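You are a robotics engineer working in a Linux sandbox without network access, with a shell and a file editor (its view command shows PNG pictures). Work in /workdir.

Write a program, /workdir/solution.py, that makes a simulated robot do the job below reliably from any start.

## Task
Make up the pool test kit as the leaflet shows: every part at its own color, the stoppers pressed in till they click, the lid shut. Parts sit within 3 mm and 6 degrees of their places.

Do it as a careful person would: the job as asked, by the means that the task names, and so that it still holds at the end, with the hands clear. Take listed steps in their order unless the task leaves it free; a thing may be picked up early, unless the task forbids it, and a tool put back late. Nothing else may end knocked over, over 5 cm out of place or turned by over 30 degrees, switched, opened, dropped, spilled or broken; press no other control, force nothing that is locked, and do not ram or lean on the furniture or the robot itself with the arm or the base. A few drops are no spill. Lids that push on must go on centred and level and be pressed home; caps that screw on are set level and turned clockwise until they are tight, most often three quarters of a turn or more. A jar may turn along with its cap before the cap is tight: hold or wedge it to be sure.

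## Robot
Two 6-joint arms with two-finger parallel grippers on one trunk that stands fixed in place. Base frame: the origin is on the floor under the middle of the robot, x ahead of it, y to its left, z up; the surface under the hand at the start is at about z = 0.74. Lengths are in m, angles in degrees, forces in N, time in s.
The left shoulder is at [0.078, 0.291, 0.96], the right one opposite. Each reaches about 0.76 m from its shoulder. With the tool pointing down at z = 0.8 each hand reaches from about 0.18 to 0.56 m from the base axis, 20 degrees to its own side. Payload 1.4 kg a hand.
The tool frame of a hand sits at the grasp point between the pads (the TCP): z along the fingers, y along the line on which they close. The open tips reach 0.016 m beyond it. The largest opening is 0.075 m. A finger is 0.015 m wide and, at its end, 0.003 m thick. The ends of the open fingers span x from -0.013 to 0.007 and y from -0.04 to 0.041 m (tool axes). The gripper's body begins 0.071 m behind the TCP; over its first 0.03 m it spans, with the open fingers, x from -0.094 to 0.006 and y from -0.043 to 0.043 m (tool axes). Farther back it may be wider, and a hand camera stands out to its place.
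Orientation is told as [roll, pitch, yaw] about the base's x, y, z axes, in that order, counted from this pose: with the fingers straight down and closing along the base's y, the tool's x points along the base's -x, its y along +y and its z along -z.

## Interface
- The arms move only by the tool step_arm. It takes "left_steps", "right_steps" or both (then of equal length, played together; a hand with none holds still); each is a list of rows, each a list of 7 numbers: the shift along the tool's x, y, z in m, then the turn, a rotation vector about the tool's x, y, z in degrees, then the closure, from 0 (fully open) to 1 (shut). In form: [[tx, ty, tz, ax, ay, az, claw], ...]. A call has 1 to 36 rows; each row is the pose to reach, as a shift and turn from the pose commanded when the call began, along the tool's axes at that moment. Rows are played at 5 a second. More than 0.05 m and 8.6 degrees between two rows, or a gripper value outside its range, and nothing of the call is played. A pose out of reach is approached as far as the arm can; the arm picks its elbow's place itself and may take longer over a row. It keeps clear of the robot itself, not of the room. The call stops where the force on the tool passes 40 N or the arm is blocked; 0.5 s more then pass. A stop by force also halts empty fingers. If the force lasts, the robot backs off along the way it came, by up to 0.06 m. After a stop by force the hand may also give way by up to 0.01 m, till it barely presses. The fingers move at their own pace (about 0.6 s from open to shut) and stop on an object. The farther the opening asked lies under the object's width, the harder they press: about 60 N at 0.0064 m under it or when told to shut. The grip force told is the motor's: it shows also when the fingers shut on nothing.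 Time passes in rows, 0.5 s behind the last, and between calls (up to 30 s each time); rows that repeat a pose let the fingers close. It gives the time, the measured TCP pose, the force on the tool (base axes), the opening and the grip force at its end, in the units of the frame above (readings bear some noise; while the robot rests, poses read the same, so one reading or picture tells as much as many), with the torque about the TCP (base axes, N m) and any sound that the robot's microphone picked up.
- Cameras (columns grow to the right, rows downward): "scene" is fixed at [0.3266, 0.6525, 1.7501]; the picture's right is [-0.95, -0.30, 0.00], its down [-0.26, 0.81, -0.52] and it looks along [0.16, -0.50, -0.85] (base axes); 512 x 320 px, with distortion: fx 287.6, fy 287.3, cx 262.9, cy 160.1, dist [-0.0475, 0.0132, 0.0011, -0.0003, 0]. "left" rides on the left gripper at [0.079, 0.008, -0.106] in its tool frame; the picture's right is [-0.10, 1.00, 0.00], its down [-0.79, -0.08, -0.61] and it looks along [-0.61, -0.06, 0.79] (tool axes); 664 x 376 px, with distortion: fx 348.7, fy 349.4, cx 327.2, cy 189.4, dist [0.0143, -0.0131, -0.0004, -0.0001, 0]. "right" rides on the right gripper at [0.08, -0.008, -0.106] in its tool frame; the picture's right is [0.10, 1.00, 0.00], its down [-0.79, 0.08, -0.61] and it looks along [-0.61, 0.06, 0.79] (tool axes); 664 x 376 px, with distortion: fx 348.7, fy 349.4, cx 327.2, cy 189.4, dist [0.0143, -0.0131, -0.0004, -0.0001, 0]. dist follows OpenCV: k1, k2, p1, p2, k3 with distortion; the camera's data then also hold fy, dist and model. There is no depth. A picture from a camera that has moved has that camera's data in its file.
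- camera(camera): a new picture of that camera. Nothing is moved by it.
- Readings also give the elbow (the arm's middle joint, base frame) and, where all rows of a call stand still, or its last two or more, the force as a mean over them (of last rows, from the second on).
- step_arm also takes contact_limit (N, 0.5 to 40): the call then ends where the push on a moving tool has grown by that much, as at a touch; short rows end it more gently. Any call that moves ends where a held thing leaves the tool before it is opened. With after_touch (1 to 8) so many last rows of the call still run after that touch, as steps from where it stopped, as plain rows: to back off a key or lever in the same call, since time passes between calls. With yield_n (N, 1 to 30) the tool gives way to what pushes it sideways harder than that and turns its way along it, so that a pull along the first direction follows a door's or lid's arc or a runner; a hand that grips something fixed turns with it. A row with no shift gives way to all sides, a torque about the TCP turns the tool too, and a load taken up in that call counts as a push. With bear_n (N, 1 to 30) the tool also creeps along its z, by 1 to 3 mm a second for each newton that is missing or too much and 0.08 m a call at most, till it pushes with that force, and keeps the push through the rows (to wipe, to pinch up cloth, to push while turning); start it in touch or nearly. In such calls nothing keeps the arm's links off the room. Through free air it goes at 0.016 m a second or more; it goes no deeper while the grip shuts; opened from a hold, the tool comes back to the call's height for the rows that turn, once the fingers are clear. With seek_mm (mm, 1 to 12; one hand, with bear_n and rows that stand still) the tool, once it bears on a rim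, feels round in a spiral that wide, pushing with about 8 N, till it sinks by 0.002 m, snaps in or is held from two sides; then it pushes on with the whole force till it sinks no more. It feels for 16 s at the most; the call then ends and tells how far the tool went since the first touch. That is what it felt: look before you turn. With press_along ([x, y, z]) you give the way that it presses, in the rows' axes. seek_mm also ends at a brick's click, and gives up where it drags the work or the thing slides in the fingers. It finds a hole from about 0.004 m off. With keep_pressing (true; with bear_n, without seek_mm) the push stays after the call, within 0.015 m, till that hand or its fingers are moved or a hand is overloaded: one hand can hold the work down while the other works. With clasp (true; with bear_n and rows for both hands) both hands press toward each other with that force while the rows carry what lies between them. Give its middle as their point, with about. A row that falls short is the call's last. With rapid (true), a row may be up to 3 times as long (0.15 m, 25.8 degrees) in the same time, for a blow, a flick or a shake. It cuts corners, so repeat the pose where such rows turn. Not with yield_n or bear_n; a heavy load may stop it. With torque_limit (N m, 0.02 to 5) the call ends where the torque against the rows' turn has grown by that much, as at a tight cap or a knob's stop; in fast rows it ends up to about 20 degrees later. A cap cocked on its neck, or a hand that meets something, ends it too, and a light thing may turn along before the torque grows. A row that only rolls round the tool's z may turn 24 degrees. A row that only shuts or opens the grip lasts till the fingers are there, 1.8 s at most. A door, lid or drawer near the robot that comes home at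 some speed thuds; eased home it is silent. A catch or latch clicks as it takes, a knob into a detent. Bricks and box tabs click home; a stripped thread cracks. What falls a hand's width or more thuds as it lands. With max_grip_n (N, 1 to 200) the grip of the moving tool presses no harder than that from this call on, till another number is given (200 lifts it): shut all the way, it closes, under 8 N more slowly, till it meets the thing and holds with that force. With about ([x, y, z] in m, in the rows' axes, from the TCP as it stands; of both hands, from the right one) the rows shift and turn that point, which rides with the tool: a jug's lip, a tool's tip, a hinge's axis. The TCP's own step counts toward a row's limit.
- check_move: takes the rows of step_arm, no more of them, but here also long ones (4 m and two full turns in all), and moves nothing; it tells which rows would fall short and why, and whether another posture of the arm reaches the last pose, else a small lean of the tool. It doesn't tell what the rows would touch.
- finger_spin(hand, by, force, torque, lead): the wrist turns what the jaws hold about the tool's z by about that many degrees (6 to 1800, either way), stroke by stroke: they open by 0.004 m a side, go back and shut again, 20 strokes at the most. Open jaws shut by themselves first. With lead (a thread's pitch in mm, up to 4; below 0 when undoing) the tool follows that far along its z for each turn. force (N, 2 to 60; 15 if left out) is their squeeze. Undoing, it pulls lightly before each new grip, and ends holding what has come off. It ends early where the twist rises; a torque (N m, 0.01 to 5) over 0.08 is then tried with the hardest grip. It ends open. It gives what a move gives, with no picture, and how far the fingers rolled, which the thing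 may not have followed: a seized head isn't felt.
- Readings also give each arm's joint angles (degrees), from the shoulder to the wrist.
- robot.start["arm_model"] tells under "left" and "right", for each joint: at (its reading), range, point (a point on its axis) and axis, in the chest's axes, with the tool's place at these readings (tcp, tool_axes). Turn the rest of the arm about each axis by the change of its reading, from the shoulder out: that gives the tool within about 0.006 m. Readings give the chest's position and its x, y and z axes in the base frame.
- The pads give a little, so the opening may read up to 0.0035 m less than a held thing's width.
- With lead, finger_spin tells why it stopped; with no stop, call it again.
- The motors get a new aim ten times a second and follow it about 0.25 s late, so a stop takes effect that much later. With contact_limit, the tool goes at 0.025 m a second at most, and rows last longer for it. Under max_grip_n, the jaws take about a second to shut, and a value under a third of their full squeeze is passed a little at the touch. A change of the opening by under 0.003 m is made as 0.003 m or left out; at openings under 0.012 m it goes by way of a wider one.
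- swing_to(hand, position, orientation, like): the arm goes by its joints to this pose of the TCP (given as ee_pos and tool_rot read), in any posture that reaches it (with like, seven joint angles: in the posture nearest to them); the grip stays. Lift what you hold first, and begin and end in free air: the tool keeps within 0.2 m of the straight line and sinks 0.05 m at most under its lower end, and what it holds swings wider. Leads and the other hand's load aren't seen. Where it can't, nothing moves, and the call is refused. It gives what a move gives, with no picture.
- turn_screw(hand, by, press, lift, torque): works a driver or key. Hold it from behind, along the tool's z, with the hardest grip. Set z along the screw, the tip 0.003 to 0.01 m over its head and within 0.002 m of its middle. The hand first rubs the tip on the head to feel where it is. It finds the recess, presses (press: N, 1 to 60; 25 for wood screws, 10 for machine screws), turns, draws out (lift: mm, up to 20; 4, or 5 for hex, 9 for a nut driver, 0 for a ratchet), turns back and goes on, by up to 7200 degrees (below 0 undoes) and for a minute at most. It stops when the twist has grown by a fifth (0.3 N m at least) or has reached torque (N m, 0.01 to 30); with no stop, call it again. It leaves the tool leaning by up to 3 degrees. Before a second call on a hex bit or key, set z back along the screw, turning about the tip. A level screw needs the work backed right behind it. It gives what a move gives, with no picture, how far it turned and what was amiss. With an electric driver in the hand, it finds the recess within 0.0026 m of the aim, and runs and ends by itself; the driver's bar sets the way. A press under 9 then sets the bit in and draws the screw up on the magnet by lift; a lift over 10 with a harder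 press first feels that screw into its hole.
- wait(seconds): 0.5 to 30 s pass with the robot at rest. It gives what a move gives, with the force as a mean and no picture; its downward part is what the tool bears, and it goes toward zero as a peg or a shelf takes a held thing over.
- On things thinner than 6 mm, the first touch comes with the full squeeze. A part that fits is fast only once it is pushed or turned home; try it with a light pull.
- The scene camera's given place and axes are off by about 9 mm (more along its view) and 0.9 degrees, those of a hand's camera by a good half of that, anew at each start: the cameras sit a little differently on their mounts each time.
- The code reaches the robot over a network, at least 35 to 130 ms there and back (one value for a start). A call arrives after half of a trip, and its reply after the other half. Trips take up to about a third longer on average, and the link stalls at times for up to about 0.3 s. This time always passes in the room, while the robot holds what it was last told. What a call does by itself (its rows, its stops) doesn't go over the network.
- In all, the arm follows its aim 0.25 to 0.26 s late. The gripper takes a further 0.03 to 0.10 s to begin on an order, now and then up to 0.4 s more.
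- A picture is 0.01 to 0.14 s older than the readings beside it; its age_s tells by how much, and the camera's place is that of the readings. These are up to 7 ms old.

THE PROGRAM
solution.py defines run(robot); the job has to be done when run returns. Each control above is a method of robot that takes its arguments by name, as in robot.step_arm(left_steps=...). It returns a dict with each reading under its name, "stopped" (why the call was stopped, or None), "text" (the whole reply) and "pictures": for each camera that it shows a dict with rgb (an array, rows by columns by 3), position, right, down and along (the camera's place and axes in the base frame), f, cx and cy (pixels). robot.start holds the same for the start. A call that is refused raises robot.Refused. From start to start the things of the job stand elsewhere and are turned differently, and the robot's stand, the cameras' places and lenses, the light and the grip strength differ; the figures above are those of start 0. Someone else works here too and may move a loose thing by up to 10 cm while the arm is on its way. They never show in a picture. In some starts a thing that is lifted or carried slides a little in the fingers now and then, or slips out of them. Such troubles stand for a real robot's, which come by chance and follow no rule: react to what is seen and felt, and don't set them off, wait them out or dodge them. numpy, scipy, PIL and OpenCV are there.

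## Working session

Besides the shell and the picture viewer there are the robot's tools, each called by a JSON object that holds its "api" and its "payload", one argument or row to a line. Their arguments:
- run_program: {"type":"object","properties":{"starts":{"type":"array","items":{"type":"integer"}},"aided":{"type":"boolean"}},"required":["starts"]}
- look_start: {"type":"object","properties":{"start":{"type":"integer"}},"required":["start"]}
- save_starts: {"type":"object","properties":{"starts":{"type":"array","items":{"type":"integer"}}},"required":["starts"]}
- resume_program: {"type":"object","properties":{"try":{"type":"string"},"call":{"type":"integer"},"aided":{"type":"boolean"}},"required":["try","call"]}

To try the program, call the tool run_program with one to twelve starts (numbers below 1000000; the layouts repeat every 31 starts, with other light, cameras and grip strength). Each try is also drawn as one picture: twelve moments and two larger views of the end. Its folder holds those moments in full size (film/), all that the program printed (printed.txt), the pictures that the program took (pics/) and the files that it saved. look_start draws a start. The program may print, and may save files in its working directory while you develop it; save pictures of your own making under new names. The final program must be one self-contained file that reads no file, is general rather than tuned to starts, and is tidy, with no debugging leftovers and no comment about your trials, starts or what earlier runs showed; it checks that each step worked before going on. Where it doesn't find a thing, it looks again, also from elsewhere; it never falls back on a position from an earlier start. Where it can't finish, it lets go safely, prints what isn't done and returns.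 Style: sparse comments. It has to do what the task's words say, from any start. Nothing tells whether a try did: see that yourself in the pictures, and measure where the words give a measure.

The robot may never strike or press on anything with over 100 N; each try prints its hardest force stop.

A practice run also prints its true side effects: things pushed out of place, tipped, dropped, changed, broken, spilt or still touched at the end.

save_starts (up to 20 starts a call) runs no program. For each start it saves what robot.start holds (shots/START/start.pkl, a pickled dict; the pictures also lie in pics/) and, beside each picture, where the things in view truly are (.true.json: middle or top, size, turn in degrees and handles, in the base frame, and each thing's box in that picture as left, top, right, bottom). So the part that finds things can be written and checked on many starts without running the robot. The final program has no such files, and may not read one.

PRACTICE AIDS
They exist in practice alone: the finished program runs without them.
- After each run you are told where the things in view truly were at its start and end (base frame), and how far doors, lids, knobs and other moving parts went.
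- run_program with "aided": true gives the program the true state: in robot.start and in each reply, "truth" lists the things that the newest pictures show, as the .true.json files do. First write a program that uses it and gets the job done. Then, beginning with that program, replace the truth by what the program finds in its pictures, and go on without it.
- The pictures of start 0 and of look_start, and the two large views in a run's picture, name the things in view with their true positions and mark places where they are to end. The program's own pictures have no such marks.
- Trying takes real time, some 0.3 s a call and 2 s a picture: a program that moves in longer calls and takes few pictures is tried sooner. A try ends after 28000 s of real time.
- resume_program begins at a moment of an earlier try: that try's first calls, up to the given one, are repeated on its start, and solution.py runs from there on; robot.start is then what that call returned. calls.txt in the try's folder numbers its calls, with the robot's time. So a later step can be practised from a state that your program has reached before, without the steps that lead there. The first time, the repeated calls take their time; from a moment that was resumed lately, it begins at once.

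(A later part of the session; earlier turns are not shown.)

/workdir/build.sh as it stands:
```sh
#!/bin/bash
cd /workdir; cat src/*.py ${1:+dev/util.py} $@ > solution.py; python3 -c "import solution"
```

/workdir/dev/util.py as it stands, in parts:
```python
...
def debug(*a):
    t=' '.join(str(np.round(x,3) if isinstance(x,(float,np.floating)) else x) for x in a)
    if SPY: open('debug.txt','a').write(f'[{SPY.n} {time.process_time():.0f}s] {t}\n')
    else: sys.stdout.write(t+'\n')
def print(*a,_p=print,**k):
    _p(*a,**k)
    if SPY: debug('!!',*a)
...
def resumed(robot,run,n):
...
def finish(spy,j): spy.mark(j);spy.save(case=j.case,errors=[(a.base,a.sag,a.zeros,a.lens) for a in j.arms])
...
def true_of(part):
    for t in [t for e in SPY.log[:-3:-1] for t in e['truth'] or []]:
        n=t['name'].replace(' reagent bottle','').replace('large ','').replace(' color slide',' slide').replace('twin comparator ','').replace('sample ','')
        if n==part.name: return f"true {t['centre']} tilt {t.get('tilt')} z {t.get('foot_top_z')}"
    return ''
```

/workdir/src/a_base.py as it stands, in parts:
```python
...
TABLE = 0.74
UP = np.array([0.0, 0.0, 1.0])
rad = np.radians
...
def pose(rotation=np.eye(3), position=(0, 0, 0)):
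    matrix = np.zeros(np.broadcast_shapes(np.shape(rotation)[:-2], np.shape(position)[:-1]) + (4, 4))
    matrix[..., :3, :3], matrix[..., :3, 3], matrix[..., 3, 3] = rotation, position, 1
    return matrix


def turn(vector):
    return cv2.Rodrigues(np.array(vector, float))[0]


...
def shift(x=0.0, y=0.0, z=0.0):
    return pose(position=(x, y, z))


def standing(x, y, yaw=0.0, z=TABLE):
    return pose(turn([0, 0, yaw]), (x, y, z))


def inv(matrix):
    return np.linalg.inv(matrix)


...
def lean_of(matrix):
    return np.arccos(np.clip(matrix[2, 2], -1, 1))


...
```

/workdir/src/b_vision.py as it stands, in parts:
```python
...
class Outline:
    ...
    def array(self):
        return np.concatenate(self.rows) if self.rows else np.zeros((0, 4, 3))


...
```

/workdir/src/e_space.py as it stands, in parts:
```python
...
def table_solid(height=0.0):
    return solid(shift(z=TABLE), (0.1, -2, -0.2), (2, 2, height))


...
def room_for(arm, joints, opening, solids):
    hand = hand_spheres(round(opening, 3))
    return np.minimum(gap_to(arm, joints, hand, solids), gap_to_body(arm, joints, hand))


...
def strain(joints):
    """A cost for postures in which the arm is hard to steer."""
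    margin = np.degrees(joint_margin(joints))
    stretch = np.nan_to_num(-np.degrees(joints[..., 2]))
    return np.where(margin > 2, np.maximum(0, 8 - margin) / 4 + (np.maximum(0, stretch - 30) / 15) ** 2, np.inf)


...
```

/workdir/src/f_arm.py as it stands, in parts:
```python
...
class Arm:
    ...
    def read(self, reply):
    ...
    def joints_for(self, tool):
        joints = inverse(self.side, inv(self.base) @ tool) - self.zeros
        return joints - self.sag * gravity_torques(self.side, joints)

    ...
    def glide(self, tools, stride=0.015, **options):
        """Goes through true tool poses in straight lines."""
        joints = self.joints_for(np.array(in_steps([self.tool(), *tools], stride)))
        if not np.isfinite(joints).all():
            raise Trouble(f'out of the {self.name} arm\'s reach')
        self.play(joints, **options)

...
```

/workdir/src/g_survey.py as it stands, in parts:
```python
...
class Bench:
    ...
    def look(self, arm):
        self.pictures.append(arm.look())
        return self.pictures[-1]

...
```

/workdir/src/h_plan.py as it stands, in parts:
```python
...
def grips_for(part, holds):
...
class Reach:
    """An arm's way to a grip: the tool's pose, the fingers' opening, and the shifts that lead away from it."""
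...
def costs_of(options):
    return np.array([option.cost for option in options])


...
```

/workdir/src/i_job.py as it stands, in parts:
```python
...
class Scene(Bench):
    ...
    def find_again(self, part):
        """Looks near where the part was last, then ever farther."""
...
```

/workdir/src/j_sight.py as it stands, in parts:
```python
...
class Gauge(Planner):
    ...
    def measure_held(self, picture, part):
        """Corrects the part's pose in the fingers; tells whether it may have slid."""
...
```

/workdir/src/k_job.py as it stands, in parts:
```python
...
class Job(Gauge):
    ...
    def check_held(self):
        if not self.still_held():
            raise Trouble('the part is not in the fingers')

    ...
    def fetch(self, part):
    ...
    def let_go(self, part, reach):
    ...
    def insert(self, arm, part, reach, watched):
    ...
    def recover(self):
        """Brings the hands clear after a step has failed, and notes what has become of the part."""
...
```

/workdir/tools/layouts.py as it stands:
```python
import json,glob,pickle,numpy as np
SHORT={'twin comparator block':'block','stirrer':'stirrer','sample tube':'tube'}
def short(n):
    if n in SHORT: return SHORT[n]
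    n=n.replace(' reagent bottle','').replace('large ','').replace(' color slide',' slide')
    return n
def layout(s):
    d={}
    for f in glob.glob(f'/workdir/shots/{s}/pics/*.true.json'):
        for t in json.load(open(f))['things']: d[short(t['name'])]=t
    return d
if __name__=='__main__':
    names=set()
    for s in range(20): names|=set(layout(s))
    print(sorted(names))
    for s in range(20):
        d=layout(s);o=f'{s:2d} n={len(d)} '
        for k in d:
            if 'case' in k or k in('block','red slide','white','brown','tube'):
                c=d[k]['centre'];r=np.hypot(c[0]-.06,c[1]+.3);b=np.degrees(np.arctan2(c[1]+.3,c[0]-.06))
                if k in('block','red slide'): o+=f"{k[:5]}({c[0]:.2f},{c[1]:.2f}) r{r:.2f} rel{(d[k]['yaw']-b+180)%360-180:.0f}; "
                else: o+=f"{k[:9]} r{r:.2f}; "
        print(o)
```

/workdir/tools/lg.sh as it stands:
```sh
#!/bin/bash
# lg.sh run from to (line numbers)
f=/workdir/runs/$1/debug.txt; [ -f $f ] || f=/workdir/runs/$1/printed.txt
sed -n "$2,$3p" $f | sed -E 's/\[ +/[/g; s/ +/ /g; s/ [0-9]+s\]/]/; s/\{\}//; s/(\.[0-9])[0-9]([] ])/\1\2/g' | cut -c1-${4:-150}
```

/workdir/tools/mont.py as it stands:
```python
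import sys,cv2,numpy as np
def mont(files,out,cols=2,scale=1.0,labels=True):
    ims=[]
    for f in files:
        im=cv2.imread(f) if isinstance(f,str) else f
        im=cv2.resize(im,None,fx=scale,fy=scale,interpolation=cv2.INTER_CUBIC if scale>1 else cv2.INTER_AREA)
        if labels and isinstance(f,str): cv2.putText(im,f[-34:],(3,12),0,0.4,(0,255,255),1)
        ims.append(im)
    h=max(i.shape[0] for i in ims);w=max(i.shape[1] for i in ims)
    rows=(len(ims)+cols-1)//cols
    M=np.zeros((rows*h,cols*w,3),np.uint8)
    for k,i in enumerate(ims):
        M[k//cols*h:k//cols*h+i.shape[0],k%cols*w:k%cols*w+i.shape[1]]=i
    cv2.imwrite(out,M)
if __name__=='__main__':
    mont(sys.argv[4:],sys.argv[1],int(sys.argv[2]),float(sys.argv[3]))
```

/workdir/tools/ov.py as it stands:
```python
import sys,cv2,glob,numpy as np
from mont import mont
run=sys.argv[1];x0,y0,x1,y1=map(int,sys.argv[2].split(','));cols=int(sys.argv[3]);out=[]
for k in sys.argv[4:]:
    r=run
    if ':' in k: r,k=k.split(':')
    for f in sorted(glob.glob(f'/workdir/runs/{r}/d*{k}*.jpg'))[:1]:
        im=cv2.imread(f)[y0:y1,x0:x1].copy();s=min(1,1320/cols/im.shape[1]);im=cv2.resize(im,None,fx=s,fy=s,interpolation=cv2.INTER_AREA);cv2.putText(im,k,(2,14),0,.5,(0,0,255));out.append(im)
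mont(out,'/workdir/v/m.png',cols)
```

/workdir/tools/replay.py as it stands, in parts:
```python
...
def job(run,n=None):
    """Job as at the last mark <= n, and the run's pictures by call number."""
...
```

View /workdir/v/m.png

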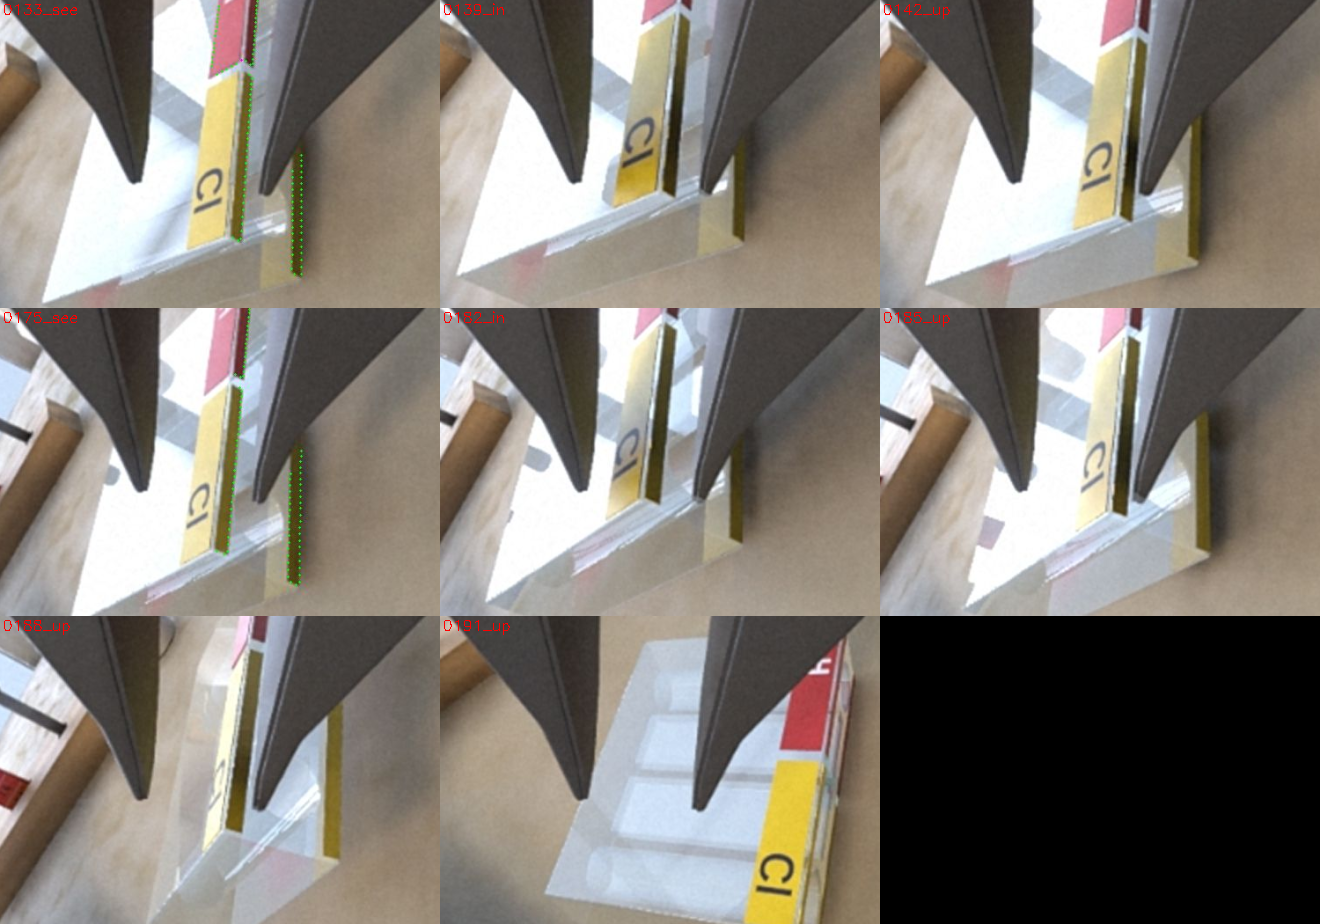

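```bash
cd /workdir; cd tools; cat > lay1.py <<'EOF'
import sys,numpy as np
from replay import job
for run,n in(('035_start1',100),('035_start2',116),('035_start7',94),('035_start11',92)):
    j=job(run,n)
    print(run,'case',j.case[:2,3].round(2),' '.join(f'{p.name}:{p.pose[0,3]:.2f},{p.pose[1,3]:.2f}' for p in j.parts.values() if p.pose[1,3]<j.case[1,3]))
EOF
python lay1.py; cat replay.py
```

```text
import sys,pickle,types,importlib
sys.path.insert(0,'/workdir');sys.path.insert(0,'/workdir/tools')
import solution as S
from solution import *
from mont import mont
def load(run):
    L=pickle.load(open(f'/workdir/runs/{run}/log.pkl','rb'))
    robot=types.SimpleNamespace(start=L['start'])
    b=Bench(robot)
    if L.get('errors'):
        for a,e in zip(b.arms,L['errors']): a.base,a.sag,a.zeros,a.lens=e[:4]
    b.case=L.get('case')
    for e in L['log']:
        a=b.arms[e['h']=='right'];a.read(e['r']);d=dict(e['pic']);d['rgb']=cv2.imdecode(d['rgb'],1)
        p=Picture(d,a);p.n=e['n'];b.pictures.append(p)
    if b.case is not None: b.balance_colours()
    return b,L
def bgr(p): return np.ascontiguousarray(np.clip(p.rgb[...,::-1],0,255).astype(np.uint8))
def job(run,n=None):
    """Job as at the last mark <= n, and the run's pictures by call number."""
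    L=pickle.load(open(f'/workdir/runs/{run}/log.pkl','rb'))
    j=Job(types.SimpleNamespace(start=L['start']));ms=sorted(L['marks'])
    restore(j,pickle.loads(L['marks'][max([m for m in ms if m<=(n or 0)] or ms[:1])]));pics={}
    for e in L['log']:
        a=j.arms[e['h']=='right'];a.read(e['r']);d=dict(e['pic']);d['rgb']=cv2.imdecode(d['rgb'],1)
        pics[e['n']]=Picture(d,a);pics[e['n']].truth=e.get('truth')
    return j,pics,LTraceback (most recent call last):
  File "/workdir/tools/lay1.py", line 5, in <module>
    print(run,'case',j.case[:2,3].round(2),' '.join(f'{p.name}:{p.pose[0,3]:.2f},{p.pose[1,3]:.2f}' for p in j.parts.values() if p.pose[1,3]<j.case[1,3]))
                     ^^^^^^
AttributeError: 'tuple' object has no attribute 'case'
```

```bash
cd /workdir/tools; sed -i 's/j=job(run,n)/j=job(run,n)[0]/' lay1.py; python lay1.py
```

```text
035_start1 case [ 0.44 -0.07] white:0.36,-0.25 brown:0.27,-0.37 purple:0.30,-0.24 stirrer:0.54,-0.45 tube:0.45,-0.36 teal stopper:0.46,-0.44 block:0.63,-0.36 yellow slide:0.56,-0.35 red slide:0.55,-0.40 yellow stopper:0.49,-0.29 red stopper:0.35,-0.34
035_start2 case [0.44 0.09] red:0.32,0.09 white:0.56,-0.24 brown:0.59,-0.34 stirrer:0.60,-0.12 tube:0.36,-0.27 teal stopper:0.49,-0.32 block:0.44,-0.21 yellow slide:0.63,-0.02 red slide:0.62,-0.07 yellow stopper:0.35,-0.19 red stopper:0.42,-0.31
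035_start7 case [ 0.38 -0.03] white:0.60,-0.21 brown:0.52,-0.25 stirrer:0.41,-0.42 tube:0.28,-0.24 teal stopper:0.21,-0.30 block:0.40,-0.50 yellow slide:0.40,-0.32 red slide:0.41,-0.37 yellow stopper:0.26,-0.37 red stopper:0.31,-0.37
035_start11 case [ 0.49 -0.07] white:0.65,-0.39 brown:0.50,-0.45 stirrer:0.66,-0.32 tube:0.34,-0.10 teal stopper:0.42,-0.35 block:0.33,-0.30 yellow slide:0.69,-0.22 red slide:0.67,-0.27 yellow stopper:0.36,-0.15 red stopper:0.41,-0.26
```

```bash
cd /workdir/tools; cat > wr.py <<'EOF'
from replay import *
j=job('035_start2',116)[0];arm=j.arms[1]
def tipped(frame,phi):
    up=np.sign(frame[2,1]);e=shift(y=-up*.014)
    return frame@e@pose(turn([-up*phi,0,0]))@inv(e)
def wedge(up,t,h=.0115,d=.006):
    z=np.array([0,-up*np.cos(t),-np.sin(t)]);x=np.array([0,up*np.sin(t),-np.cos(t)])
    return pose(np.c_[x,np.cross(z,x),z],(0,up*(h-.014),.08-d))@shift(-.0055,0,-.0155)
for t in(15,25,35):
  print('t',t,'heading 0..180 step 15')
  for r in(.2,.25,.3,.35,.4,.45,.5,.55,.6):
    row=''
    for h in range(0,181,15):
        f=standing(.06+r,-.3,rad(h+90),TABLE+.014)@pose(turn([rad(90),0,0]))@shift(z=-.04)
        up=np.sign(f[2,1]);w=wedge(up,rad(t))
        T=[shift(z=.06)@f@w@shift(.0,0,0),f@shift(z=.012)@w]+[tipped(f,rad(p))@w for p in range(0,81,10)]
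        q=arm.joints_for(np.array(T));s=strain(q);ok=np.isfinite(s)&(room_for(arm,np.nan_to_num(q),.075,[table_solid()])>0)
        row+=' ok' if ok.all() else ' st' if ok[:3].all() else '  .'
    print(r,row)
EOF
python wr.py
```

```text
t 15 heading 0..180 step 15
0.2  st st st st st st st  .  .  .  .  .  .
0.25  st st st st st st st st st  .  .  .  .
0.3  st st st ok ok st st st st st  .  .  .
0.35  st st ok ok ok st st st st st  .  .  .
0.4   .  .  .  . ok ok st st st  .  .  .  .
0.45   .  .  .  .  . ok st st st  .  .  .  .
0.5   .  .  .  .  .  . st st st  .  .  .  .
0.55   .  .  .  .  .  .  .  . st  .  .  .  .
0.6   .  .  .  .  .  .  .  .  .  .  .  .  .
t 25 heading 0..180 step 15
0.2  st st st st st st st  .  .  .  .  .  .
0.25  st st st st ok st st st  .  .  .  .  .
0.3   .  . st ok ok ok st st st st  .  .  .
0.35   .  .  .  . ok ok st st st st  .  .  .
0.4   .  .  .  .  . ok st st st st  .  .  .
0.45   .  .  .  .  .  . st st st  .  .  .  .
0.5   .  .  .  .  .  .  . st st  .  .  .  .
0.55   .  .  .  .  .  .  .  . st  .  .  .  .
0.6   .  .  .  .  .  .  .  .  .  .  .  .  .
t 35 heading 0..180 step 15
0.2  st st st st st st st  .  .  .  .  .  .
0.25   .  .  . st ok ok st st st  .  .  .  .
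0.3   .  .  .  . ok ok st st st st  .  .  .
0.35   .  .  .  .  . ok st st st st  .  .  .
0.4   .  .  .  .  .  . ok st st st  .  .  .
0.45   .  .  .  .  .  . ok st st  .  .  .  .
0.5   .  .  .  .  .  .  . st st  .  .  .  .
0.55   .  .  .  .  .  .  .  . st  .  .  .  .
0.6   .  .  .  .  .  .  .  . st  .  .  .  .
```

```bash
cd /workdir/tools; cat > wr2.py <<'EOF'
exec(open('wr.py').read().split('for t in')[0])
def wall_tool(frame,up,u,cam,slope,gap,rim,depth):
    z=np.array([0,-up*np.sin(slope),-np.cos(slope)]);x=np.array([cam,0,0]);y=np.cross(z,x)
    T=pose(np.c_[x,y,z],(u,up*rim,.08));high=np.sign(y[1]*up)
    return frame@T@shift(.002,high*gap/2,depth-.0155)
for t in(25,35):
  print('slope',t,'heading 0..180 step 15')
  for r in(.15,.2,.25,.3,.35,.4,.45,.5,.55,.6,.65,.7):
    row=''
    for h in range(0,181,15):
        f=standing(.06+r,-.3,rad(h+90),TABLE+.014)@pose(turn([rad(90),0,0]))@shift(z=-.04)
        up=np.sign(f[2,1]);best=0
        for u,cam in itertools.product((.04,-.04),(1,-1)):
            w=wall_tool(f,up,u,cam,rad(t),.022,0,.006)
            T=[shift(z=.06)@w@shift(z=-.02),w@shift(z=-.015)]+[wall_tool(tipped(f,rad(p)),up,u,cam,rad(max(t-p,-35)),.022,0,.006) for p in range(0,81,10)]
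            q=arm.joints_for(np.array(T));s=strain(q);ok=np.isfinite(s)&(room_for(arm,np.nan_to_num(q),.022,[table_solid()])>0)
            best=max(best,2*ok.all(),ok[:3].all())
        row+=['  .',' st',' ok'][best]
    print(f'{r:.2f}',row)
EOF
python wr2.py; python - <<'EOF'
import sys;sys.path.insert(0,'/workdir/tools')
from layouts import layout
import numpy as np
for s in range(20):
    L=layout(s)
    k=[k for k in L if 'block' in k][0];c=[k for k in L if 'case' in k or k=='test kit'][:1]
    print(s,L[k] if not isinstance(L[k],dict) else (L[k]['centre'],L[k].get('yaw')), c)
EOF
```

```text
slope 25 heading 0..180 step 15
0.15   .  .  .  .  .  .  .  .  .  .  .  .  .
0 ([0.691, -0.116, 0.78], -106.0) []
1 ([0.633, -0.363, 0.78], -76.0) []
2 ([0.425, -0.22, 0.78], 78.0) []
3 ([0.194, -0.269, 0.78], -82.0) []
4 ([0.447, -0.222, 0.78], -21.0) []
5 ([0.392, -0.258, 0.78], -94.0) []
6 ([0.653, -0.229, 0.78], 82.0) []
7 ([0.423, -0.488, 0.78], -167.0) []
8 ([0.563, -0.526, 0.78], -160.0) []
9 ([0.357, -0.472, 0.78], -56.0) []
10 ([0.304, -0.141, 0.78], -111.0) []
11 ([0.334, -0.297, 0.78], 86.0) []
12 ([0.406, -0.49, 0.78], 26.0) []
13 ([0.194, -0.114, 0.78], -99.0) []
14 ([0.781, -0.133, 0.78], -28.0) []
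15 ([0.683, -0.333, 0.78], -174.0) []
16 ([0.688, -0.403, 0.78], 13.0) []
17 ([0.701, -0.198, 0.78], -19.0) []
18 ([0.446, -0.311, 0.78], 37.0) []
19 ([0.36, -0.357, 0.78], -13.0) []Traceback (most recent call last):
  File "/workdir/tools/wr2.py", line 18, in <module>
    row+=['  .',' st',' ok'][best]
         ~~~~~~~~~~~~~~~~~~~^^^^^^
TypeError: list indices must be integers or slices, not numpy.bool
```

```bash
cd /workdir/tools; sed -i 's/\[best\]/[int(best)]/' wr2.py; python wr2.py
```

```text
slope 25 heading 0..180 step 15
0.15   .  .  .  .  .  .  .  .  .  .  .  .  .
0.20   .  .  .  .  .  . st  .  .  .  .  .  .
0.25   .  .  .  .  .  . st ok  .  .  .  .  .
0.30   .  .  .  .  .  . st ok ok ok ok  .  .
0.35   .  .  .  .  .  .  . ok ok ok ok  .  .
0.40   .  .  .  .  .  .  . ok ok ok ok ok  .
0.45   .  .  .  .  .  .  . ok ok ok ok ok ok
0.50   .  .  .  .  .  .  .  . ok ok ok ok ok
0.55   .  .  .  .  .  .  .  . ok ok ok ok ok
0.60   .  .  .  .  .  .  .  . st ok ok ok ok
0.65   .  .  .  .  .  .  .  .  . st ok ok ok
0.70   .  .  .  .  .  .  .  .  . st st st st
slope 35 heading 0..180 step 15
0.15   .  .  .  . st ok  .  .  .  .  .  .  .
0.20   .  .  .  .  . st ok  .  .  .  .  .  .
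0.25   .  .  .  .  . st ok ok ok  .  .  .  .
0.30   .  .  .  .  .  . ok ok ok ok ok  .  .
0.35   .  .  .  .  .  . ok ok ok ok ok ok  .
0.40   .  .  .  .  .  .  . ok ok ok ok ok ok
0.45   .  .  .  .  .  .  . ok ok ok ok ok ok
0.50   .  .  .  .  .  .  . ok ok ok ok ok ok
0.55   .  .  .  .  .  .  .  . ok ok ok ok ok
0.60   .  .  .  .  .  .  .  . st ok ok ok ok
0.65   .  .  .  .  .  .  .  .  . st ok ok ok
0.70   .  .  .  .  .  .  .  .  .  . st st st
```

```bash
cd /workdir; cat > dev/x15.py <<'EOF'
RUN,MARK=open('/workdir/dev/which.txt').read().split()
def run(robot):
    spy,j=resumed(robot,RUN,int(MARK));part=j.parts['block'];j.part=part
    j.grips[part]=grips_for(part,[(yaw,(x,0,HOLD),.028,abs(x)/.015) for yaw in(0,180) for x in(0,-.02,.02)])
    j.first_hop=lambda part,grips,entry:((entry+np.tile(costs_of(grips),2)).argmin(),None,None)
    try:
        for k in range(4):
            try:
                if part.lost: j.find_again(part)
                if lean_of(part.pose)>1: break
                j.fetch(part);arm=j.carrier;p=arm.look();j.check_held();j.measure_held(p,part);debug('LIFT OK',k,true_of(part))
                tool=part.pose@inv(j.held)
                arm.glide([shift(z=.03)@tool,shift(z=.005)@tool]);arm.glide([shift(z=-.007)@tool],.005,touching=True)
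                j.let_go(part,Reach(opening=.05,empty=[0*UP,.04*UP,.1*UP]))
            except Trouble as t:
                print(t);j.recover();part.lost=True;j.find_again(part);debug('SLIP',k,true_of(part))
    except (Stuck,Trouble) as e: print(e)
    finally: finish(spy,j)
HOLD=.052
EOF
echo "035_start7 94" > dev/which.txt; ./build.sh dev/x15.py
```

```text
(no output)
```

{"api": "resume_program", "payload": {
  "try": "035_start7",
  "call": 94,
  "aided": true
}}

```text
start 7: the program ran to its end; ended at 267 s after 62 calls; force stops 0; side effects: none; picture: runs/044_start7/film.png
truly, at the start (base frame, m): green reagent bottle middle [0.375, 0.271, 0.782], turned 36.0 degrees; red reagent bottle middle [0.479, 0.391, 0.782], turned -131.0 degrees; purple reagent bottle middle [0.233, 0.064, 0.782], turned 138.0 degrees; yellow reagent bottle middle [0.57, 0.088, 0.782], turned 130.0 degrees; black reagent bottle middle [0.475, 0.241, 0.782], turned 168.0 degrees; pink reagent bottle middle [0.412, 0.183, 0.782], turned 125.0 degrees; orange reagent bottle middle [0.265, 0.328, 0.782], turned 95.0 degrees; large brown reagent bottle middle [0.54, -0.239, 0.788], turned -9.0 degrees; large white reagent bottle middle [0.613, -0.195, 0.788], turned -77.0 degrees; twin comparator block middle [0.423, -0.488, 0.78], turned -167.0 degrees; red color slide middle [0.425, -0.357, 0.79], turned -85.0 degrees; yellow color slide middle [0.42, -0.307, 0.79], turned -85.0 degrees; sample tube middle [0.294, -0.236, 0.778], turned 166.0 degrees; stirrer middle [0.431, -0.406, 0.792], turned -85.0 degrees; red stopper middle [0.331, -0.358, 0.751], turned 102.0 degrees; yellow stopper middle [0.282, -0.361, 0.751], turned 82.0 degrees
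truly, at the end (base frame, m): green reagent bottle middle [0.375, 0.271, 0.782], turned 36.0 degrees; red reagent bottle middle [0.479, 0.391, 0.782], turned -131.0 degrees; purple reagent bottle middle [0.233, 0.064, 0.782], turned 138.0 degrees; yellow reagent bottle middle [0.57, 0.088, 0.782], turned 130.0 degrees; black reagent bottle middle [0.475, 0.241, 0.782], turned 168.0 degrees; blue reagent bottle middle [0.223, 0.118, 0.782], turned -22.0 degrees; pink reagent bottle middle [0.412, 0.183, 0.782], turned 125.0 degrees; orange reagent bottle middle [0.265, 0.328, 0.782], turned 95.0 degrees; large brown reagent bottle middle [0.54, -0.239, 0.788], turned -9.0 degrees; large white reagent bottle middle [0.613, -0.195, 0.788], turned -77.0 degrees; twin comparator block middle [0.42, -0.489, 0.78], turned -168.0 degrees; red color slide middle [0.425, -0.357, 0.79], turned -85.0 degrees; yellow color slide middle [0.42, -0.307, 0.79], turned -85.0 degrees; sample tube middle [0.294, -0.236, 0.778], turned 166.0 degrees; stirrer middle [0.431, -0.406, 0.792], turned -85.0 degrees; red stopper middle [0.331, -0.358, 0.751], turned 102.0 degrees
```

```bash
cd /workdir && tools/lg.sh 044_start7 1 140 200 | grep -v -E "survey|candid|closer|plan|seen"
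```

```text
[94] block right tilt 15.0 0.028 lid False open 0.052
[101] gap 27.9 56.7 [-0.7 -0.7 2.1]
[104] held 0.418 97 0.326 [0.4 -0.1 1.1 2.4 -15.6 4.6] true [0.426, -0.486, 0.891] tilt 1 z [0.851, 0.932]
[104] LIFT OK 0 true [0.426, -0.486, 0.891] tilt 1 z [0.851, 0.932]
[109] block right tilt 15.0 0.028 lid False open 0.052
[117] gap 27.9 56.2 [2. -1. 0.8]
[120] held 0.427 99 0.241 [-0.6 -0.2 -0.3 3.2 2.0 0.9] true [0.419, -0.488, 0.891] tilt 0 z [0.851, 0.931]
[120] LIFT OK 1 true [0.419, -0.488, 0.891] tilt 0 z [0.851, 0.931]
[125] block right tilt 15.0 0.028 lid False open 0.052
[133] gap 27.9 57.2 [0.2 -0.8 -1. ]
[136] held 0.4 109 0.428 [1.2 -0.0 0.7 2.8 -12.9 4.9 ] true [0.42, -0.488, 0.891] tilt 0 z [0.851, 0.931]
[136] LIFT OK 2 true [0.42, -0.488, 0.891] tilt 0 z [0.851, 0.931]
[141] block right tilt 15.0 0.028 lid False open 0.052
[148] gap 27.9 57.2 [-1.4 0.6 0.3]
[151] held 0.453 105 0.203 [-1.4 -0.3 0.8 -0.2 7.3 1.5] true [0.422, -0.488, 0.893] tilt 0 z [0.853, 0.933]
[151] LIFT OK 3 true [0.422, -0.488, 0.893] tilt 0 z [0.853, 0.933]
```

{"api": "resume_program", "payload": {
  "try": "035_start7",
  "call": 94,
  "aided": true
}}

```text
start 7: the program ran to its end; ended at 267 s after 62 calls; force stops 0; side effects: none; picture: runs/045_start7/film.png
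truly, at the start (base frame, m): green reagent bottle middle [0.375, 0.271, 0.782], turned 36.0 degrees; red reagent bottle middle [0.479, 0.391, 0.782], turned -131.0 degrees; purple reagent bottle middle [0.233, 0.064, 0.782], turned 138.0 degrees; yellow reagent bottle middle [0.57, 0.088, 0.782], turned 130.0 degrees; black reagent bottle middle [0.475, 0.241, 0.782], turned 168.0 degrees; pink reagent bottle middle [0.412, 0.183, 0.782], turned 125.0 degrees; orange reagent bottle middle [0.265, 0.328, 0.782], turned 95.0 degrees; large brown reagent bottle middle [0.54, -0.239, 0.788], turned -9.0 degrees; large white reagent bottle middle [0.613, -0.195, 0.788], turned -77.0 degrees; twin comparator block middle [0.423, -0.488, 0.78], turned -167.0 degrees; red color slide middle [0.425, -0.357, 0.79], turned -85.0 degrees; yellow color slide middle [0.42, -0.307, 0.79], turned -85.0 degrees; sample tube middle [0.294, -0.236, 0.778], turned 166.0 degrees; stirrer middle [0.431, -0.406, 0.792], turned -85.0 degrees; red stopper middle [0.331, -0.358, 0.751], turned 102.0 degrees; yellow stopper middle [0.282, -0.361, 0.751], turned 82.0 degrees
truly, at the end (base frame, m): green reagent bottle middle [0.375, 0.271, 0.782], turned 36.0 degrees; red reagent bottle middle [0.479, 0.391, 0.782], turned -131.0 degrees; purple reagent bottle middle [0.233, 0.064, 0.782], turned 138.0 degrees; yellow reagent bottle middle [0.57, 0.088, 0.782], turned 130.0 degrees; black reagent bottle middle [0.475, 0.241, 0.782], turned 168.0 degrees; blue reagent bottle middle [0.223, 0.118, 0.782], turned -22.0 degrees; pink reagent bottle middle [0.412, 0.183, 0.782], turned 125.0 degrees; orange reagent bottle middle [0.265, 0.328, 0.782], turned 95.0 degrees; large brown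 reagent bottle middle [0.54, -0.239, 0.788], turned -9.0 degrees; large white reagent bottle middle [0.613, -0.195, 0.788], turned -77.0 degrees; twin comparator block middle [0.421, -0.491, 0.78], turned -168.0 degrees; red color slide middle [0.425, -0.357, 0.79], turned -85.0 degrees; yellow color slide middle [0.42, -0.307, 0.79], turned -85.0 degrees; sample tube middle [0.294, -0.236, 0.778], turned 166.0 degrees; stirrer middle [0.431, -0.406, 0.792], turned -85.0 degrees; red stopper middle [0.331, -0.358, 0.751], turned 102.0 degrees
```

{"api": "resume_program", "payload": {
  "try": "035_start7",
  "call": 94,
  "aided": true
}}

```text
start 7: the program ran to its end; ended at 306 s after 80 calls; force stops 0; side effects: none; picture: runs/046_start7/film.png
truly, at the start (base frame, m): green reagent bottle middle [0.375, 0.271, 0.782], turned 36.0 degrees; red reagent bottle middle [0.479, 0.391, 0.782], turned -131.0 degrees; purple reagent bottle middle [0.233, 0.064, 0.782], turned 138.0 degrees; yellow reagent bottle middle [0.57, 0.088, 0.782], turned 130.0 degrees; black reagent bottle middle [0.475, 0.241, 0.782], turned 168.0 degrees; pink reagent bottle middle [0.412, 0.183, 0.782], turned 125.0 degrees; orange reagent bottle middle [0.265, 0.328, 0.782], turned 95.0 degrees; large brown reagent bottle middle [0.54, -0.239, 0.788], turned -9.0 degrees; large white reagent bottle middle [0.613, -0.195, 0.788], turned -77.0 degrees; twin comparator block middle [0.423, -0.488, 0.78], turned -167.0 degrees; red color slide middle [0.425, -0.357, 0.79], turned -85.0 degrees; yellow color slide middle [0.42, -0.307, 0.79], turned -85.0 degrees; sample tube middle [0.294, -0.236, 0.778], turned 166.0 degrees; stirrer middle [0.431,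 -0.406, 0.792], turned -85.0 degrees; red stopper middle [0.331, -0.358, 0.751], turned 102.0 degrees; yellow stopper middle [0.282, -0.361, 0.751], turned 82.0 degrees
truly, at the end (base frame, m): green reagent bottle middle [0.375, 0.271, 0.782], turned 36.0 degrees; red reagent bottle middle [0.479, 0.391, 0.782], turned -131.0 degrees; purple reagent bottle middle [0.233, 0.064, 0.782], turned 138.0 degrees; yellow reagent bottle middle [0.57, 0.088, 0.782], turned 130.0 degrees; black reagent bottle middle [0.475, 0.241, 0.782], turned 168.0 degrees; blue reagent bottle middle [0.223, 0.118, 0.782], turned -22.0 degrees; pink reagent bottle middle [0.412, 0.183, 0.782], turned 125.0 degrees; orange reagent bottle middle [0.265, 0.328, 0.782], turned 95.0 degrees; large brown reagent bottle middle [0.54, -0.239, 0.788], turned -9.0 degrees; large white reagent bottle middle [0.613, -0.195, 0.788], turned -77.0 degrees; twin comparator block middle [0.431, -0.485, 0.78], turned -156.0 degrees; red color slide middle [0.425, -0.357, 0.79], turned -85.0 degrees; yellow color slide middle [0.42, -0.307, 0.79], turned -85.0 degrees; sample tube middle [0.294, -0.236, 0.778], turned 166.0 degrees; stirrer middle [0.431, -0.406, 0.792], turned -85.0 degrees; red stopper middle [0.331, -0.358, 0.751], turned 102.0 degrees
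the right arm was stopped: stopped in row 6 (right hand): the held thing left the tool; the commanded pose is now the measured one
the right arm was stopped: stopped in row 6 (right hand): the held thing left the tool; the commanded pose is now the measured one
```

```bash
cd /workdir && for r in 045 046; do grep -E "LIFT|SLIP|!!" runs/${r}_start7/debug.txt | cut -c1-150; done; cd tools; rm -f ../v/m.png; python ov.py 044_start7 0,0,1328,752 2 0104_held 035_start11:0475 ; ls ../runs/035_start11 | grep -E "d04[6-9]"
```

```text
[104 3s] LIFT OK 0 true [0.424, -0.487, 0.892] tilt 0 z [0.852, 0.933]
[120 5s] LIFT OK 1 true [0.42, -0.488, 0.89] tilt 0 z [0.85, 0.93]
[136 7s] LIFT OK 2 true [0.422, -0.489, 0.892] tilt 0 z [0.852, 0.933]
[151 9s] LIFT OK 3 true [0.423, -0.49, 0.894] tilt 0 z [0.854, 0.934]
[104 4s] LIFT OK 0 true [0.425, -0.486, 0.891] tilt 0 z [0.851, 0.932]
[118 5s] !! the right arm was stopped: stopped in row 6 (right hand): the held thing left the tool; the commanded pose is now the measured one
[134 9s] SLIP 1 true [0.424, -0.485, 0.78] tilt 0 z [0.74, 0.82]
[143 10s] !! the right arm was stopped: stopped in row 6 (right hand): the held thing left the tool; the commanded pose is now the measured one
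[159 14s] SLIP 2 true [0.433, -0.484, 0.78] tilt 0 z [0.74, 0.82]
[169 17s] LIFT OK 3 true [0.436, -0.483, 0.892] tilt 0 z [0.851, 0.932]
d0463_see.jpg
d0466_see.jpg
d0471_held.jpg
d0482_case.jpg
d0482_held.jpg
d0484_case.jpg
d0484_held.jpg
d0484_host.jpg
d0484_side.jpg
d0487_case.jpg
d0487_held.jpg
d0489_case.jpg
d0489_held.jpg
d0489_host.jpg
d0489_side.jpg
```

```bash
cd /workdir && sed -i 's/range(4)/range(30)/' dev/x15.py && python - <<'EOF'
s=open('/workdir/dev/x15.py').read()
s=s.replace("tool=part.pose@inv(j.held)","tool=home_pose@inv(j.held)").replace("    try:\n        for k","    home_pose=part.pose\n    try:\n        for k")
s=s.replace("arm.glide([shift(z=.03)@tool,","arm.glide([shift(z=.1)@tool,shift(z=.03)@tool,")
open('/workdir/dev/x15.py','w').write(s)
EOF
./build.sh dev/x15.py
```

```text
(no output)
```

{"api": "resume_program", "payload": {
  "try": "035_start7",
  "call": 94,
  "aided": true
}}

```text
start 7: the program ran to its end; ended at 711 s after 352 calls; force stops 0; side effects: none; picture: runs/047_start7/film.png
truly, at the start (base frame, m): green reagent bottle middle [0.375, 0.271, 0.782], turned 36.0 degrees; red reagent bottle middle [0.479, 0.391, 0.782], turned -131.0 degrees; purple reagent bottle middle [0.233, 0.064, 0.782], turned 138.0 degrees; yellow reagent bottle middle [0.57, 0.088, 0.782], turned 130.0 degrees; black reagent bottle middle [0.475, 0.241, 0.782], turned 168.0 degrees; pink reagent bottle middle [0.412, 0.183, 0.782], turned 125.0 degrees; orange reagent bottle middle [0.265, 0.328, 0.782], turned 95.0 degrees; large brown reagent bottle middle [0.54, -0.239, 0.788], turned -9.0 degrees; large white reagent bottle middle [0.613, -0.195, 0.788], turned -77.0 degrees; twin comparator block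 middle [0.423, -0.488, 0.78], turned -167.0 degrees; red color slide middle [0.425, -0.357, 0.79], turned -85.0 degrees; yellow color slide middle [0.42, -0.307, 0.79], turned -85.0 degrees; sample tube middle [0.294, -0.236, 0.778], turned 166.0 degrees; stirrer middle [0.431, -0.406, 0.792], turned -85.0 degrees; red stopper middle [0.331, -0.358, 0.751], turned 102.0 degrees; yellow stopper middle [0.282, -0.361, 0.751], turned 82.0 degrees
truly, at the end (base frame, m): green reagent bottle middle [0.375, 0.271, 0.782], turned 36.0 degrees; red reagent bottle middle [0.479, 0.391, 0.782], turned -131.0 degrees; purple reagent bottle middle [0.233, 0.064, 0.782], turned 138.0 degrees; yellow reagent bottle middle [0.57, 0.088, 0.782], turned 130.0 degrees; black reagent bottle middle [0.475, 0.241, 0.782], turned 168.0 degrees; blue reagent bottle middle [0.223, 0.118, 0.782], turned -22.0 degrees; pink reagent bottle middle [0.412, 0.183, 0.782], turned 125.0 degrees; orange reagent bottle middle [0.265, 0.328, 0.782], turned 95.0 degrees; large brown reagent bottle middle [0.54, -0.239, 0.788], turned -9.0 degrees; large white reagent bottle middle [0.613, -0.195, 0.788], turned -77.0 degrees; twin comparator block middle [0.441, -0.466, 0.768], turned -163.0 degrees; red color slide middle [0.425, -0.356, 0.79], turned -84.0 degrees; yellow color slide middle [0.42, -0.306, 0.79], turned -84.0 degrees; sample tube middle [0.294, -0.236, 0.778], turned 166.0 degrees; stirrer middle [0.432, -0.406, 0.792], turned -84.0 degrees; red stopper middle [0.331, -0.358, 0.751], turned 102.0 degrees
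the right arm was stopped: stopped in row 5 (right hand): the held thing left the tool; the commanded pose is now the measured one
the right arm was stopped: stopped in row 9 (right hand): the held thing left the tool; the commanded pose is now the measured one
```

```bash
cd /workdir && grep -E "SLIP|!!" runs/047_start7/debug.txt | cut -c1-120; grep -c LIFT runs/047_start7/debug.txt
```

```text
[365 45s] !! the right arm was stopped: stopped in row 5 (right hand): the held thing left the tool; the commanded pose 
[381 52s] SLIP 17 true [0.423, -0.49, 0.78] tilt 0 z [0.74, 0.82]
[422 57s] !! the right arm was stopped: stopped in row 9 (right hand): the held thing left the tool; the commanded pose 
[446 66s] SLIP 20 true [0.441, -0.466, 0.768] tilt 68 z [0.74, 0.796]
19
```

```bash
cd /workdir; cd tools; rm -f ../v/m.png; python ov.py 044_start7 0,0,1328,752 2 0104_held 035_start11:0471_held 0099_see 035_start11:0466_see; grep -E "^\[(47|48)" ../runs/035_start11/debug.txt | grep held | cut -c1-120; sed -n 1,181p ../src/b_vision.py
```

```text
[471 94s]  held 0.758 72 -0.672 [-1.2   0.89 -0.04  3.74  3.07 -3.68] true [0.688, -0.223, 0.891] tilt 3 z [0.847, 0.936
[482 95s]  held 0.579 55 -0.481 [ -0.09   0.53  -0.08   3.96 -11.1    0.83] true [0.438, -0.09, 0.89] tilt 3 z [0.846, 0
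[484 96s]  held 0.552 53 -0.311 [-0.87  0.99  0.87  0.59 -6.87  0.44] true [0.438, -0.09, 0.89] tilt 3 z [0.846, 0.935]
[487 96s]  held 0.495 47 0.084 [ 0.56 -0.49  0.   -0.86 -8.53  2.6 ] true [0.436, -0.092, 0.879] tilt 1 z [0.835, 0.923]
[489 97s]  held 0.423 41 0.169 [ 0.81 -0.98  0.   -2.23 -9.78  3.32] true [0.436, -0.092, 0.879] tilt 1 z [0.835, 0.923]
# ---------------------------------------------------------------- pictures

def sample(image, pixels):
    flat = np.clip(np.nan_to_num(pixels.reshape(1, -1, 2)), -9, 9999).astype(np.float32)
    parts = [cv2.remap(image, flat[:, i:i + 30000], None, cv2.INTER_LINEAR, borderMode=cv2.BORDER_REPLICATE)[0]
             for i in range(0, flat.shape[1], 30000)]
    return np.concatenate(parts or [np.zeros(0, image.dtype)]).reshape(pixels.shape[:-1] + image.shape[2:])


def log_colour(rgb):
    return np.log(np.asarray(rgb, np.float32) + 12)


class Picture:
    """A hand camera's picture; `camera` is its best known pose in the world."""

    def __init__(self, data, arm):
        self.rgb = np.ascontiguousarray(data['rgb'], np.uint8)
        self.focal = np.array([data['f'], data.get('fy', data['f'])])
        self.centre = np.array([data['cx'], data['cy']])
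        self.dist = np.array(data.get('dist', np.zeros(5)), float)
        self.size = np.array(self.rgb.shape[1::-1])
        self.arm, self.joints, self.gap = arm, arm.joints, arm.gap
        self.locate()

    def locate(self):
        self.camera = self.arm.tool(self.joints) @ self.arm.lens
        self.hand = np.zeros(self.rgb.shape[:2], np.uint8)
        self.paint(self.hand, hand_pieces(self.gap), self.tool, 4)

    @property
    def tool(self):
        return self.camera @ inv(self.arm.lens)

    @property
    def eye(self):
        return self.camera[:3, 3]

    def project(self, points, camera=None):
        camera = self.camera if camera is None else camera
        local = (points - camera[:3, 3]) @ camera[:3, :3]
        flat = local[..., :2] / np.maximum(local[..., 2:], 0.005)
        r2 = np.minimum((flat ** 2).sum(-1, keepdims=True), 1.6)
        pixels = flat * (1 + self.dist[0] * r2 + self.dist[1] * r2 ** 2) * self.focal + self.centre
        return np.where(local[..., 2:] > 0, pixels, -999.0)

    def on_plane(self, pixels, height):
        flat = (np.asarray(pixels, float) - self.centre) / self.focal
        r2 = (flat ** 2).sum(-1, keepdims=True)
        flat = flat / (1 + self.dist[0] * r2 + self.dist[1] * r2 ** 2)
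        rays = np.concatenate([flat, np.ones_like(r2)], -1) @ self.camera[:3, :3].T
        return self.eye + rays * (height - self.eye[2]) / np.minimum(rays[..., 2:], -1e-3)

    def paint(self, mask, pieces, frame, grow):
        for piece in pieces:
            points = apply(frame, piece)
            points = points[(points - self.eye) @ self.camera[:3, 2] > 0.01]
            if len(points) > 2:
                hull = cv2.convexHull(self.project(points).round().astype(np.int32))
                cv2.fillConvexPoly(mask, hull, 255)
                if grow:
                    cv2.polylines(mask, [hull], True, 255, 2 * grow)

    def colours(self, pixels):
        return sample(self.rgb, pixels) * self.arm.balance

    def shows(self, pixels, hidden=None):
        inside = ((pixels > 2) & (pixels < self.size - 3)).all(-1)
        return inside & (sample(self.hand if hidden is None else hidden, pixels) < 1)


class Outline:
    """Points on a thing's edges, each with the edge's direction, the way out across it, and its kind."""

    def __init__(self):
        self.rows = []

    def add(self, points, along, outward, kind):
        points = np.atleast_2d(points)
        columns = [np.broadcast_to(np.asarray(c, float), (len(points), 3)) for c in (points, along, outward, kind)]
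        self.rows.append(np.stack(columns, 1))

    def line(self, start, end, outward, kind, spacing=0.004):
        start, end = np.array(start, float), np.array(end, float)
        count = max(2, int(np.linalg.norm(end - start) / spacing))
        self.add(start + (np.arange(count)[:, None] + 0.5) / count * (end - start), unit(end - start), outward, kind)

    def circle(self, centre, radius, kind, count=28):
        angles = np.linspace(0, 2 * np.pi, count, endpoint=False)
        out = np.c_[np.cos(angles), np.sin(angles), 0 * angles]
        self.add(np.array(centre) + radius * out, np.cross(UP, out), out, kind)

    def array(self):
        return np.concatenate(self.rows) if self.rows else np.zeros((0, 4, 3))


def find_edges(picture, frame, outline, reach, hidden, judge):
    """Searches across each edge point; `judge` rates the colour steps met on the way."""
    points = apply(frame, outline[:, 0])
    pixels = picture.project(points)
    along = picture.project(points + 1e-4 * outline[:, 1] @ frame[:3, :3].T) - pixels
    out = picture.project(points + 1e-3 * outline[:, 2] @ frame[:3, :3].T) - pixels
    normals = unit(along[:, ::-1] * [-1, 1])
    breadth = (normals * out).sum(1)
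    normals *= np.sign(breadth)[:, None]
    usable = picture.shows(pixels, hidden) & (abs(breadth) > 0.25)
    outline, pixels, normals = outline[usable], pixels[usable], normals[usable]
    if not usable.any():
        return outline, pixels, normals, 0
    offsets = np.arange(-reach - 3, reach + 3.01, 0.25)
    track = pixels[:, None] + normals[:, None] * offsets[:, None]
    colours = picture.colours(track)
    centres = np.arange(12, len(offsets) - 12)
    rating = judge(log_colour(colours), centres, outline[:, 3])
    best = (rating * np.exp(-0.5 * (offsets[centres] / reach) ** 2)).argmax(1)
    rows = np.arange(len(best))[:, None]
    at = centres[best][:, None]
    window = at + np.arange(-5, 6)
    contrast = unit(colours[rows, at + 4] - colours[rows, at - 4])
    slope = ((colours[rows, window + 2] - colours[rows, window - 2]) * contrast).sum(2)
    slope = np.maximum(slope - 0.5 * slope.max(1, keepdims=True), 0) + 1e-6
    found = (slope * offsets[window]).sum(1) / slope.sum(1)
    good = rating[rows[:, 0], best] > 0.2
    return outline[good], (pixels + normals * found[:, None])[good], normals[good], usable.sum()


def known_step(logs, centres, steps):
    """Rates steps against the change of log colour that each edge should show."""
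    axis = steps - 0.6 * steps.mean(1, keepdims=True)
    axis = axis / (axis * steps).sum(1, keepdims=True)
    level = (logs * axis[:, None]).sum(2)
    return np.minimum(level[:, centres + 3] - level[:, centres - 3], 1.5)


class Fit:
    """A thing's pose from its edges, held near a prior pose by `spread`.

    Blur and shading make a thing look fatter or thinner, by about `slack` pixels.
    """

    def __init__(self, picture, prior, spread, outline_at, judge, hidden=None, reaches=(5, 3, 2, 1.5), slack=0.01):
        weight = np.eye(7) / slack ** 2
        weight[:6, :6] = inv(covariance(spread))
        self.pose, swell = prior, 0.0
        for reach in reaches:
            edges, pixels, normals, self.tried = find_edges(
                picture, self.pose, outline_at(self.pose), reach, hidden, judge)
            scale = max(0.45, reach / 3)

            def misses(frame):
                return ((picture.project(apply(frame, edges[:, 0])) - pixels) * normals).sum(1) + swell

            for _ in range(4):
                miss = misses(self.pose)
                slopes = np.stack([(misses(self.pose @ step(d)) - miss) / 1e-5 for d in np.eye(6) * 1e-5]
                                  + [np.ones(len(miss))], 1)
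                trust = 1 / (1 + (miss / scale) ** 2) / (2 * scale) ** 2
                doubt = inv(slopes.T @ (slopes * trust[:, None]) + weight)
                change = doubt @ (slopes.T @ (trust * miss) + weight @ np.r_[six_of(inv(prior) @ self.pose), swell])
                self.pose, swell = self.pose @ step(-change[:6]), swell - change[6]
        self.edges, self.pixels, self.miss, self.swell = edges, pixels, misses(self.pose), swell
        self.hits = int((abs(self.miss) < 0.9).sum())
        self.share = self.hits / max(self.tried, 1)
        self.covariance = doubt[:6, :6]
        self.information = inv(self.covariance) - weight[:6, :6] + np.eye(6)


def best_fit(fits):
    """The first fit that is plainly right, or else the best."""
    best = None
    for fit in fits:
        if best is None or fit.share > best.share:
            best = fit
        if best.share > 0.85:
            break
    return best


WIDE_AND_NARROW = ((8, 4, 2, 1.5), (16, 8, 4, 2, 1.5), (4, 2, 1.5))
```

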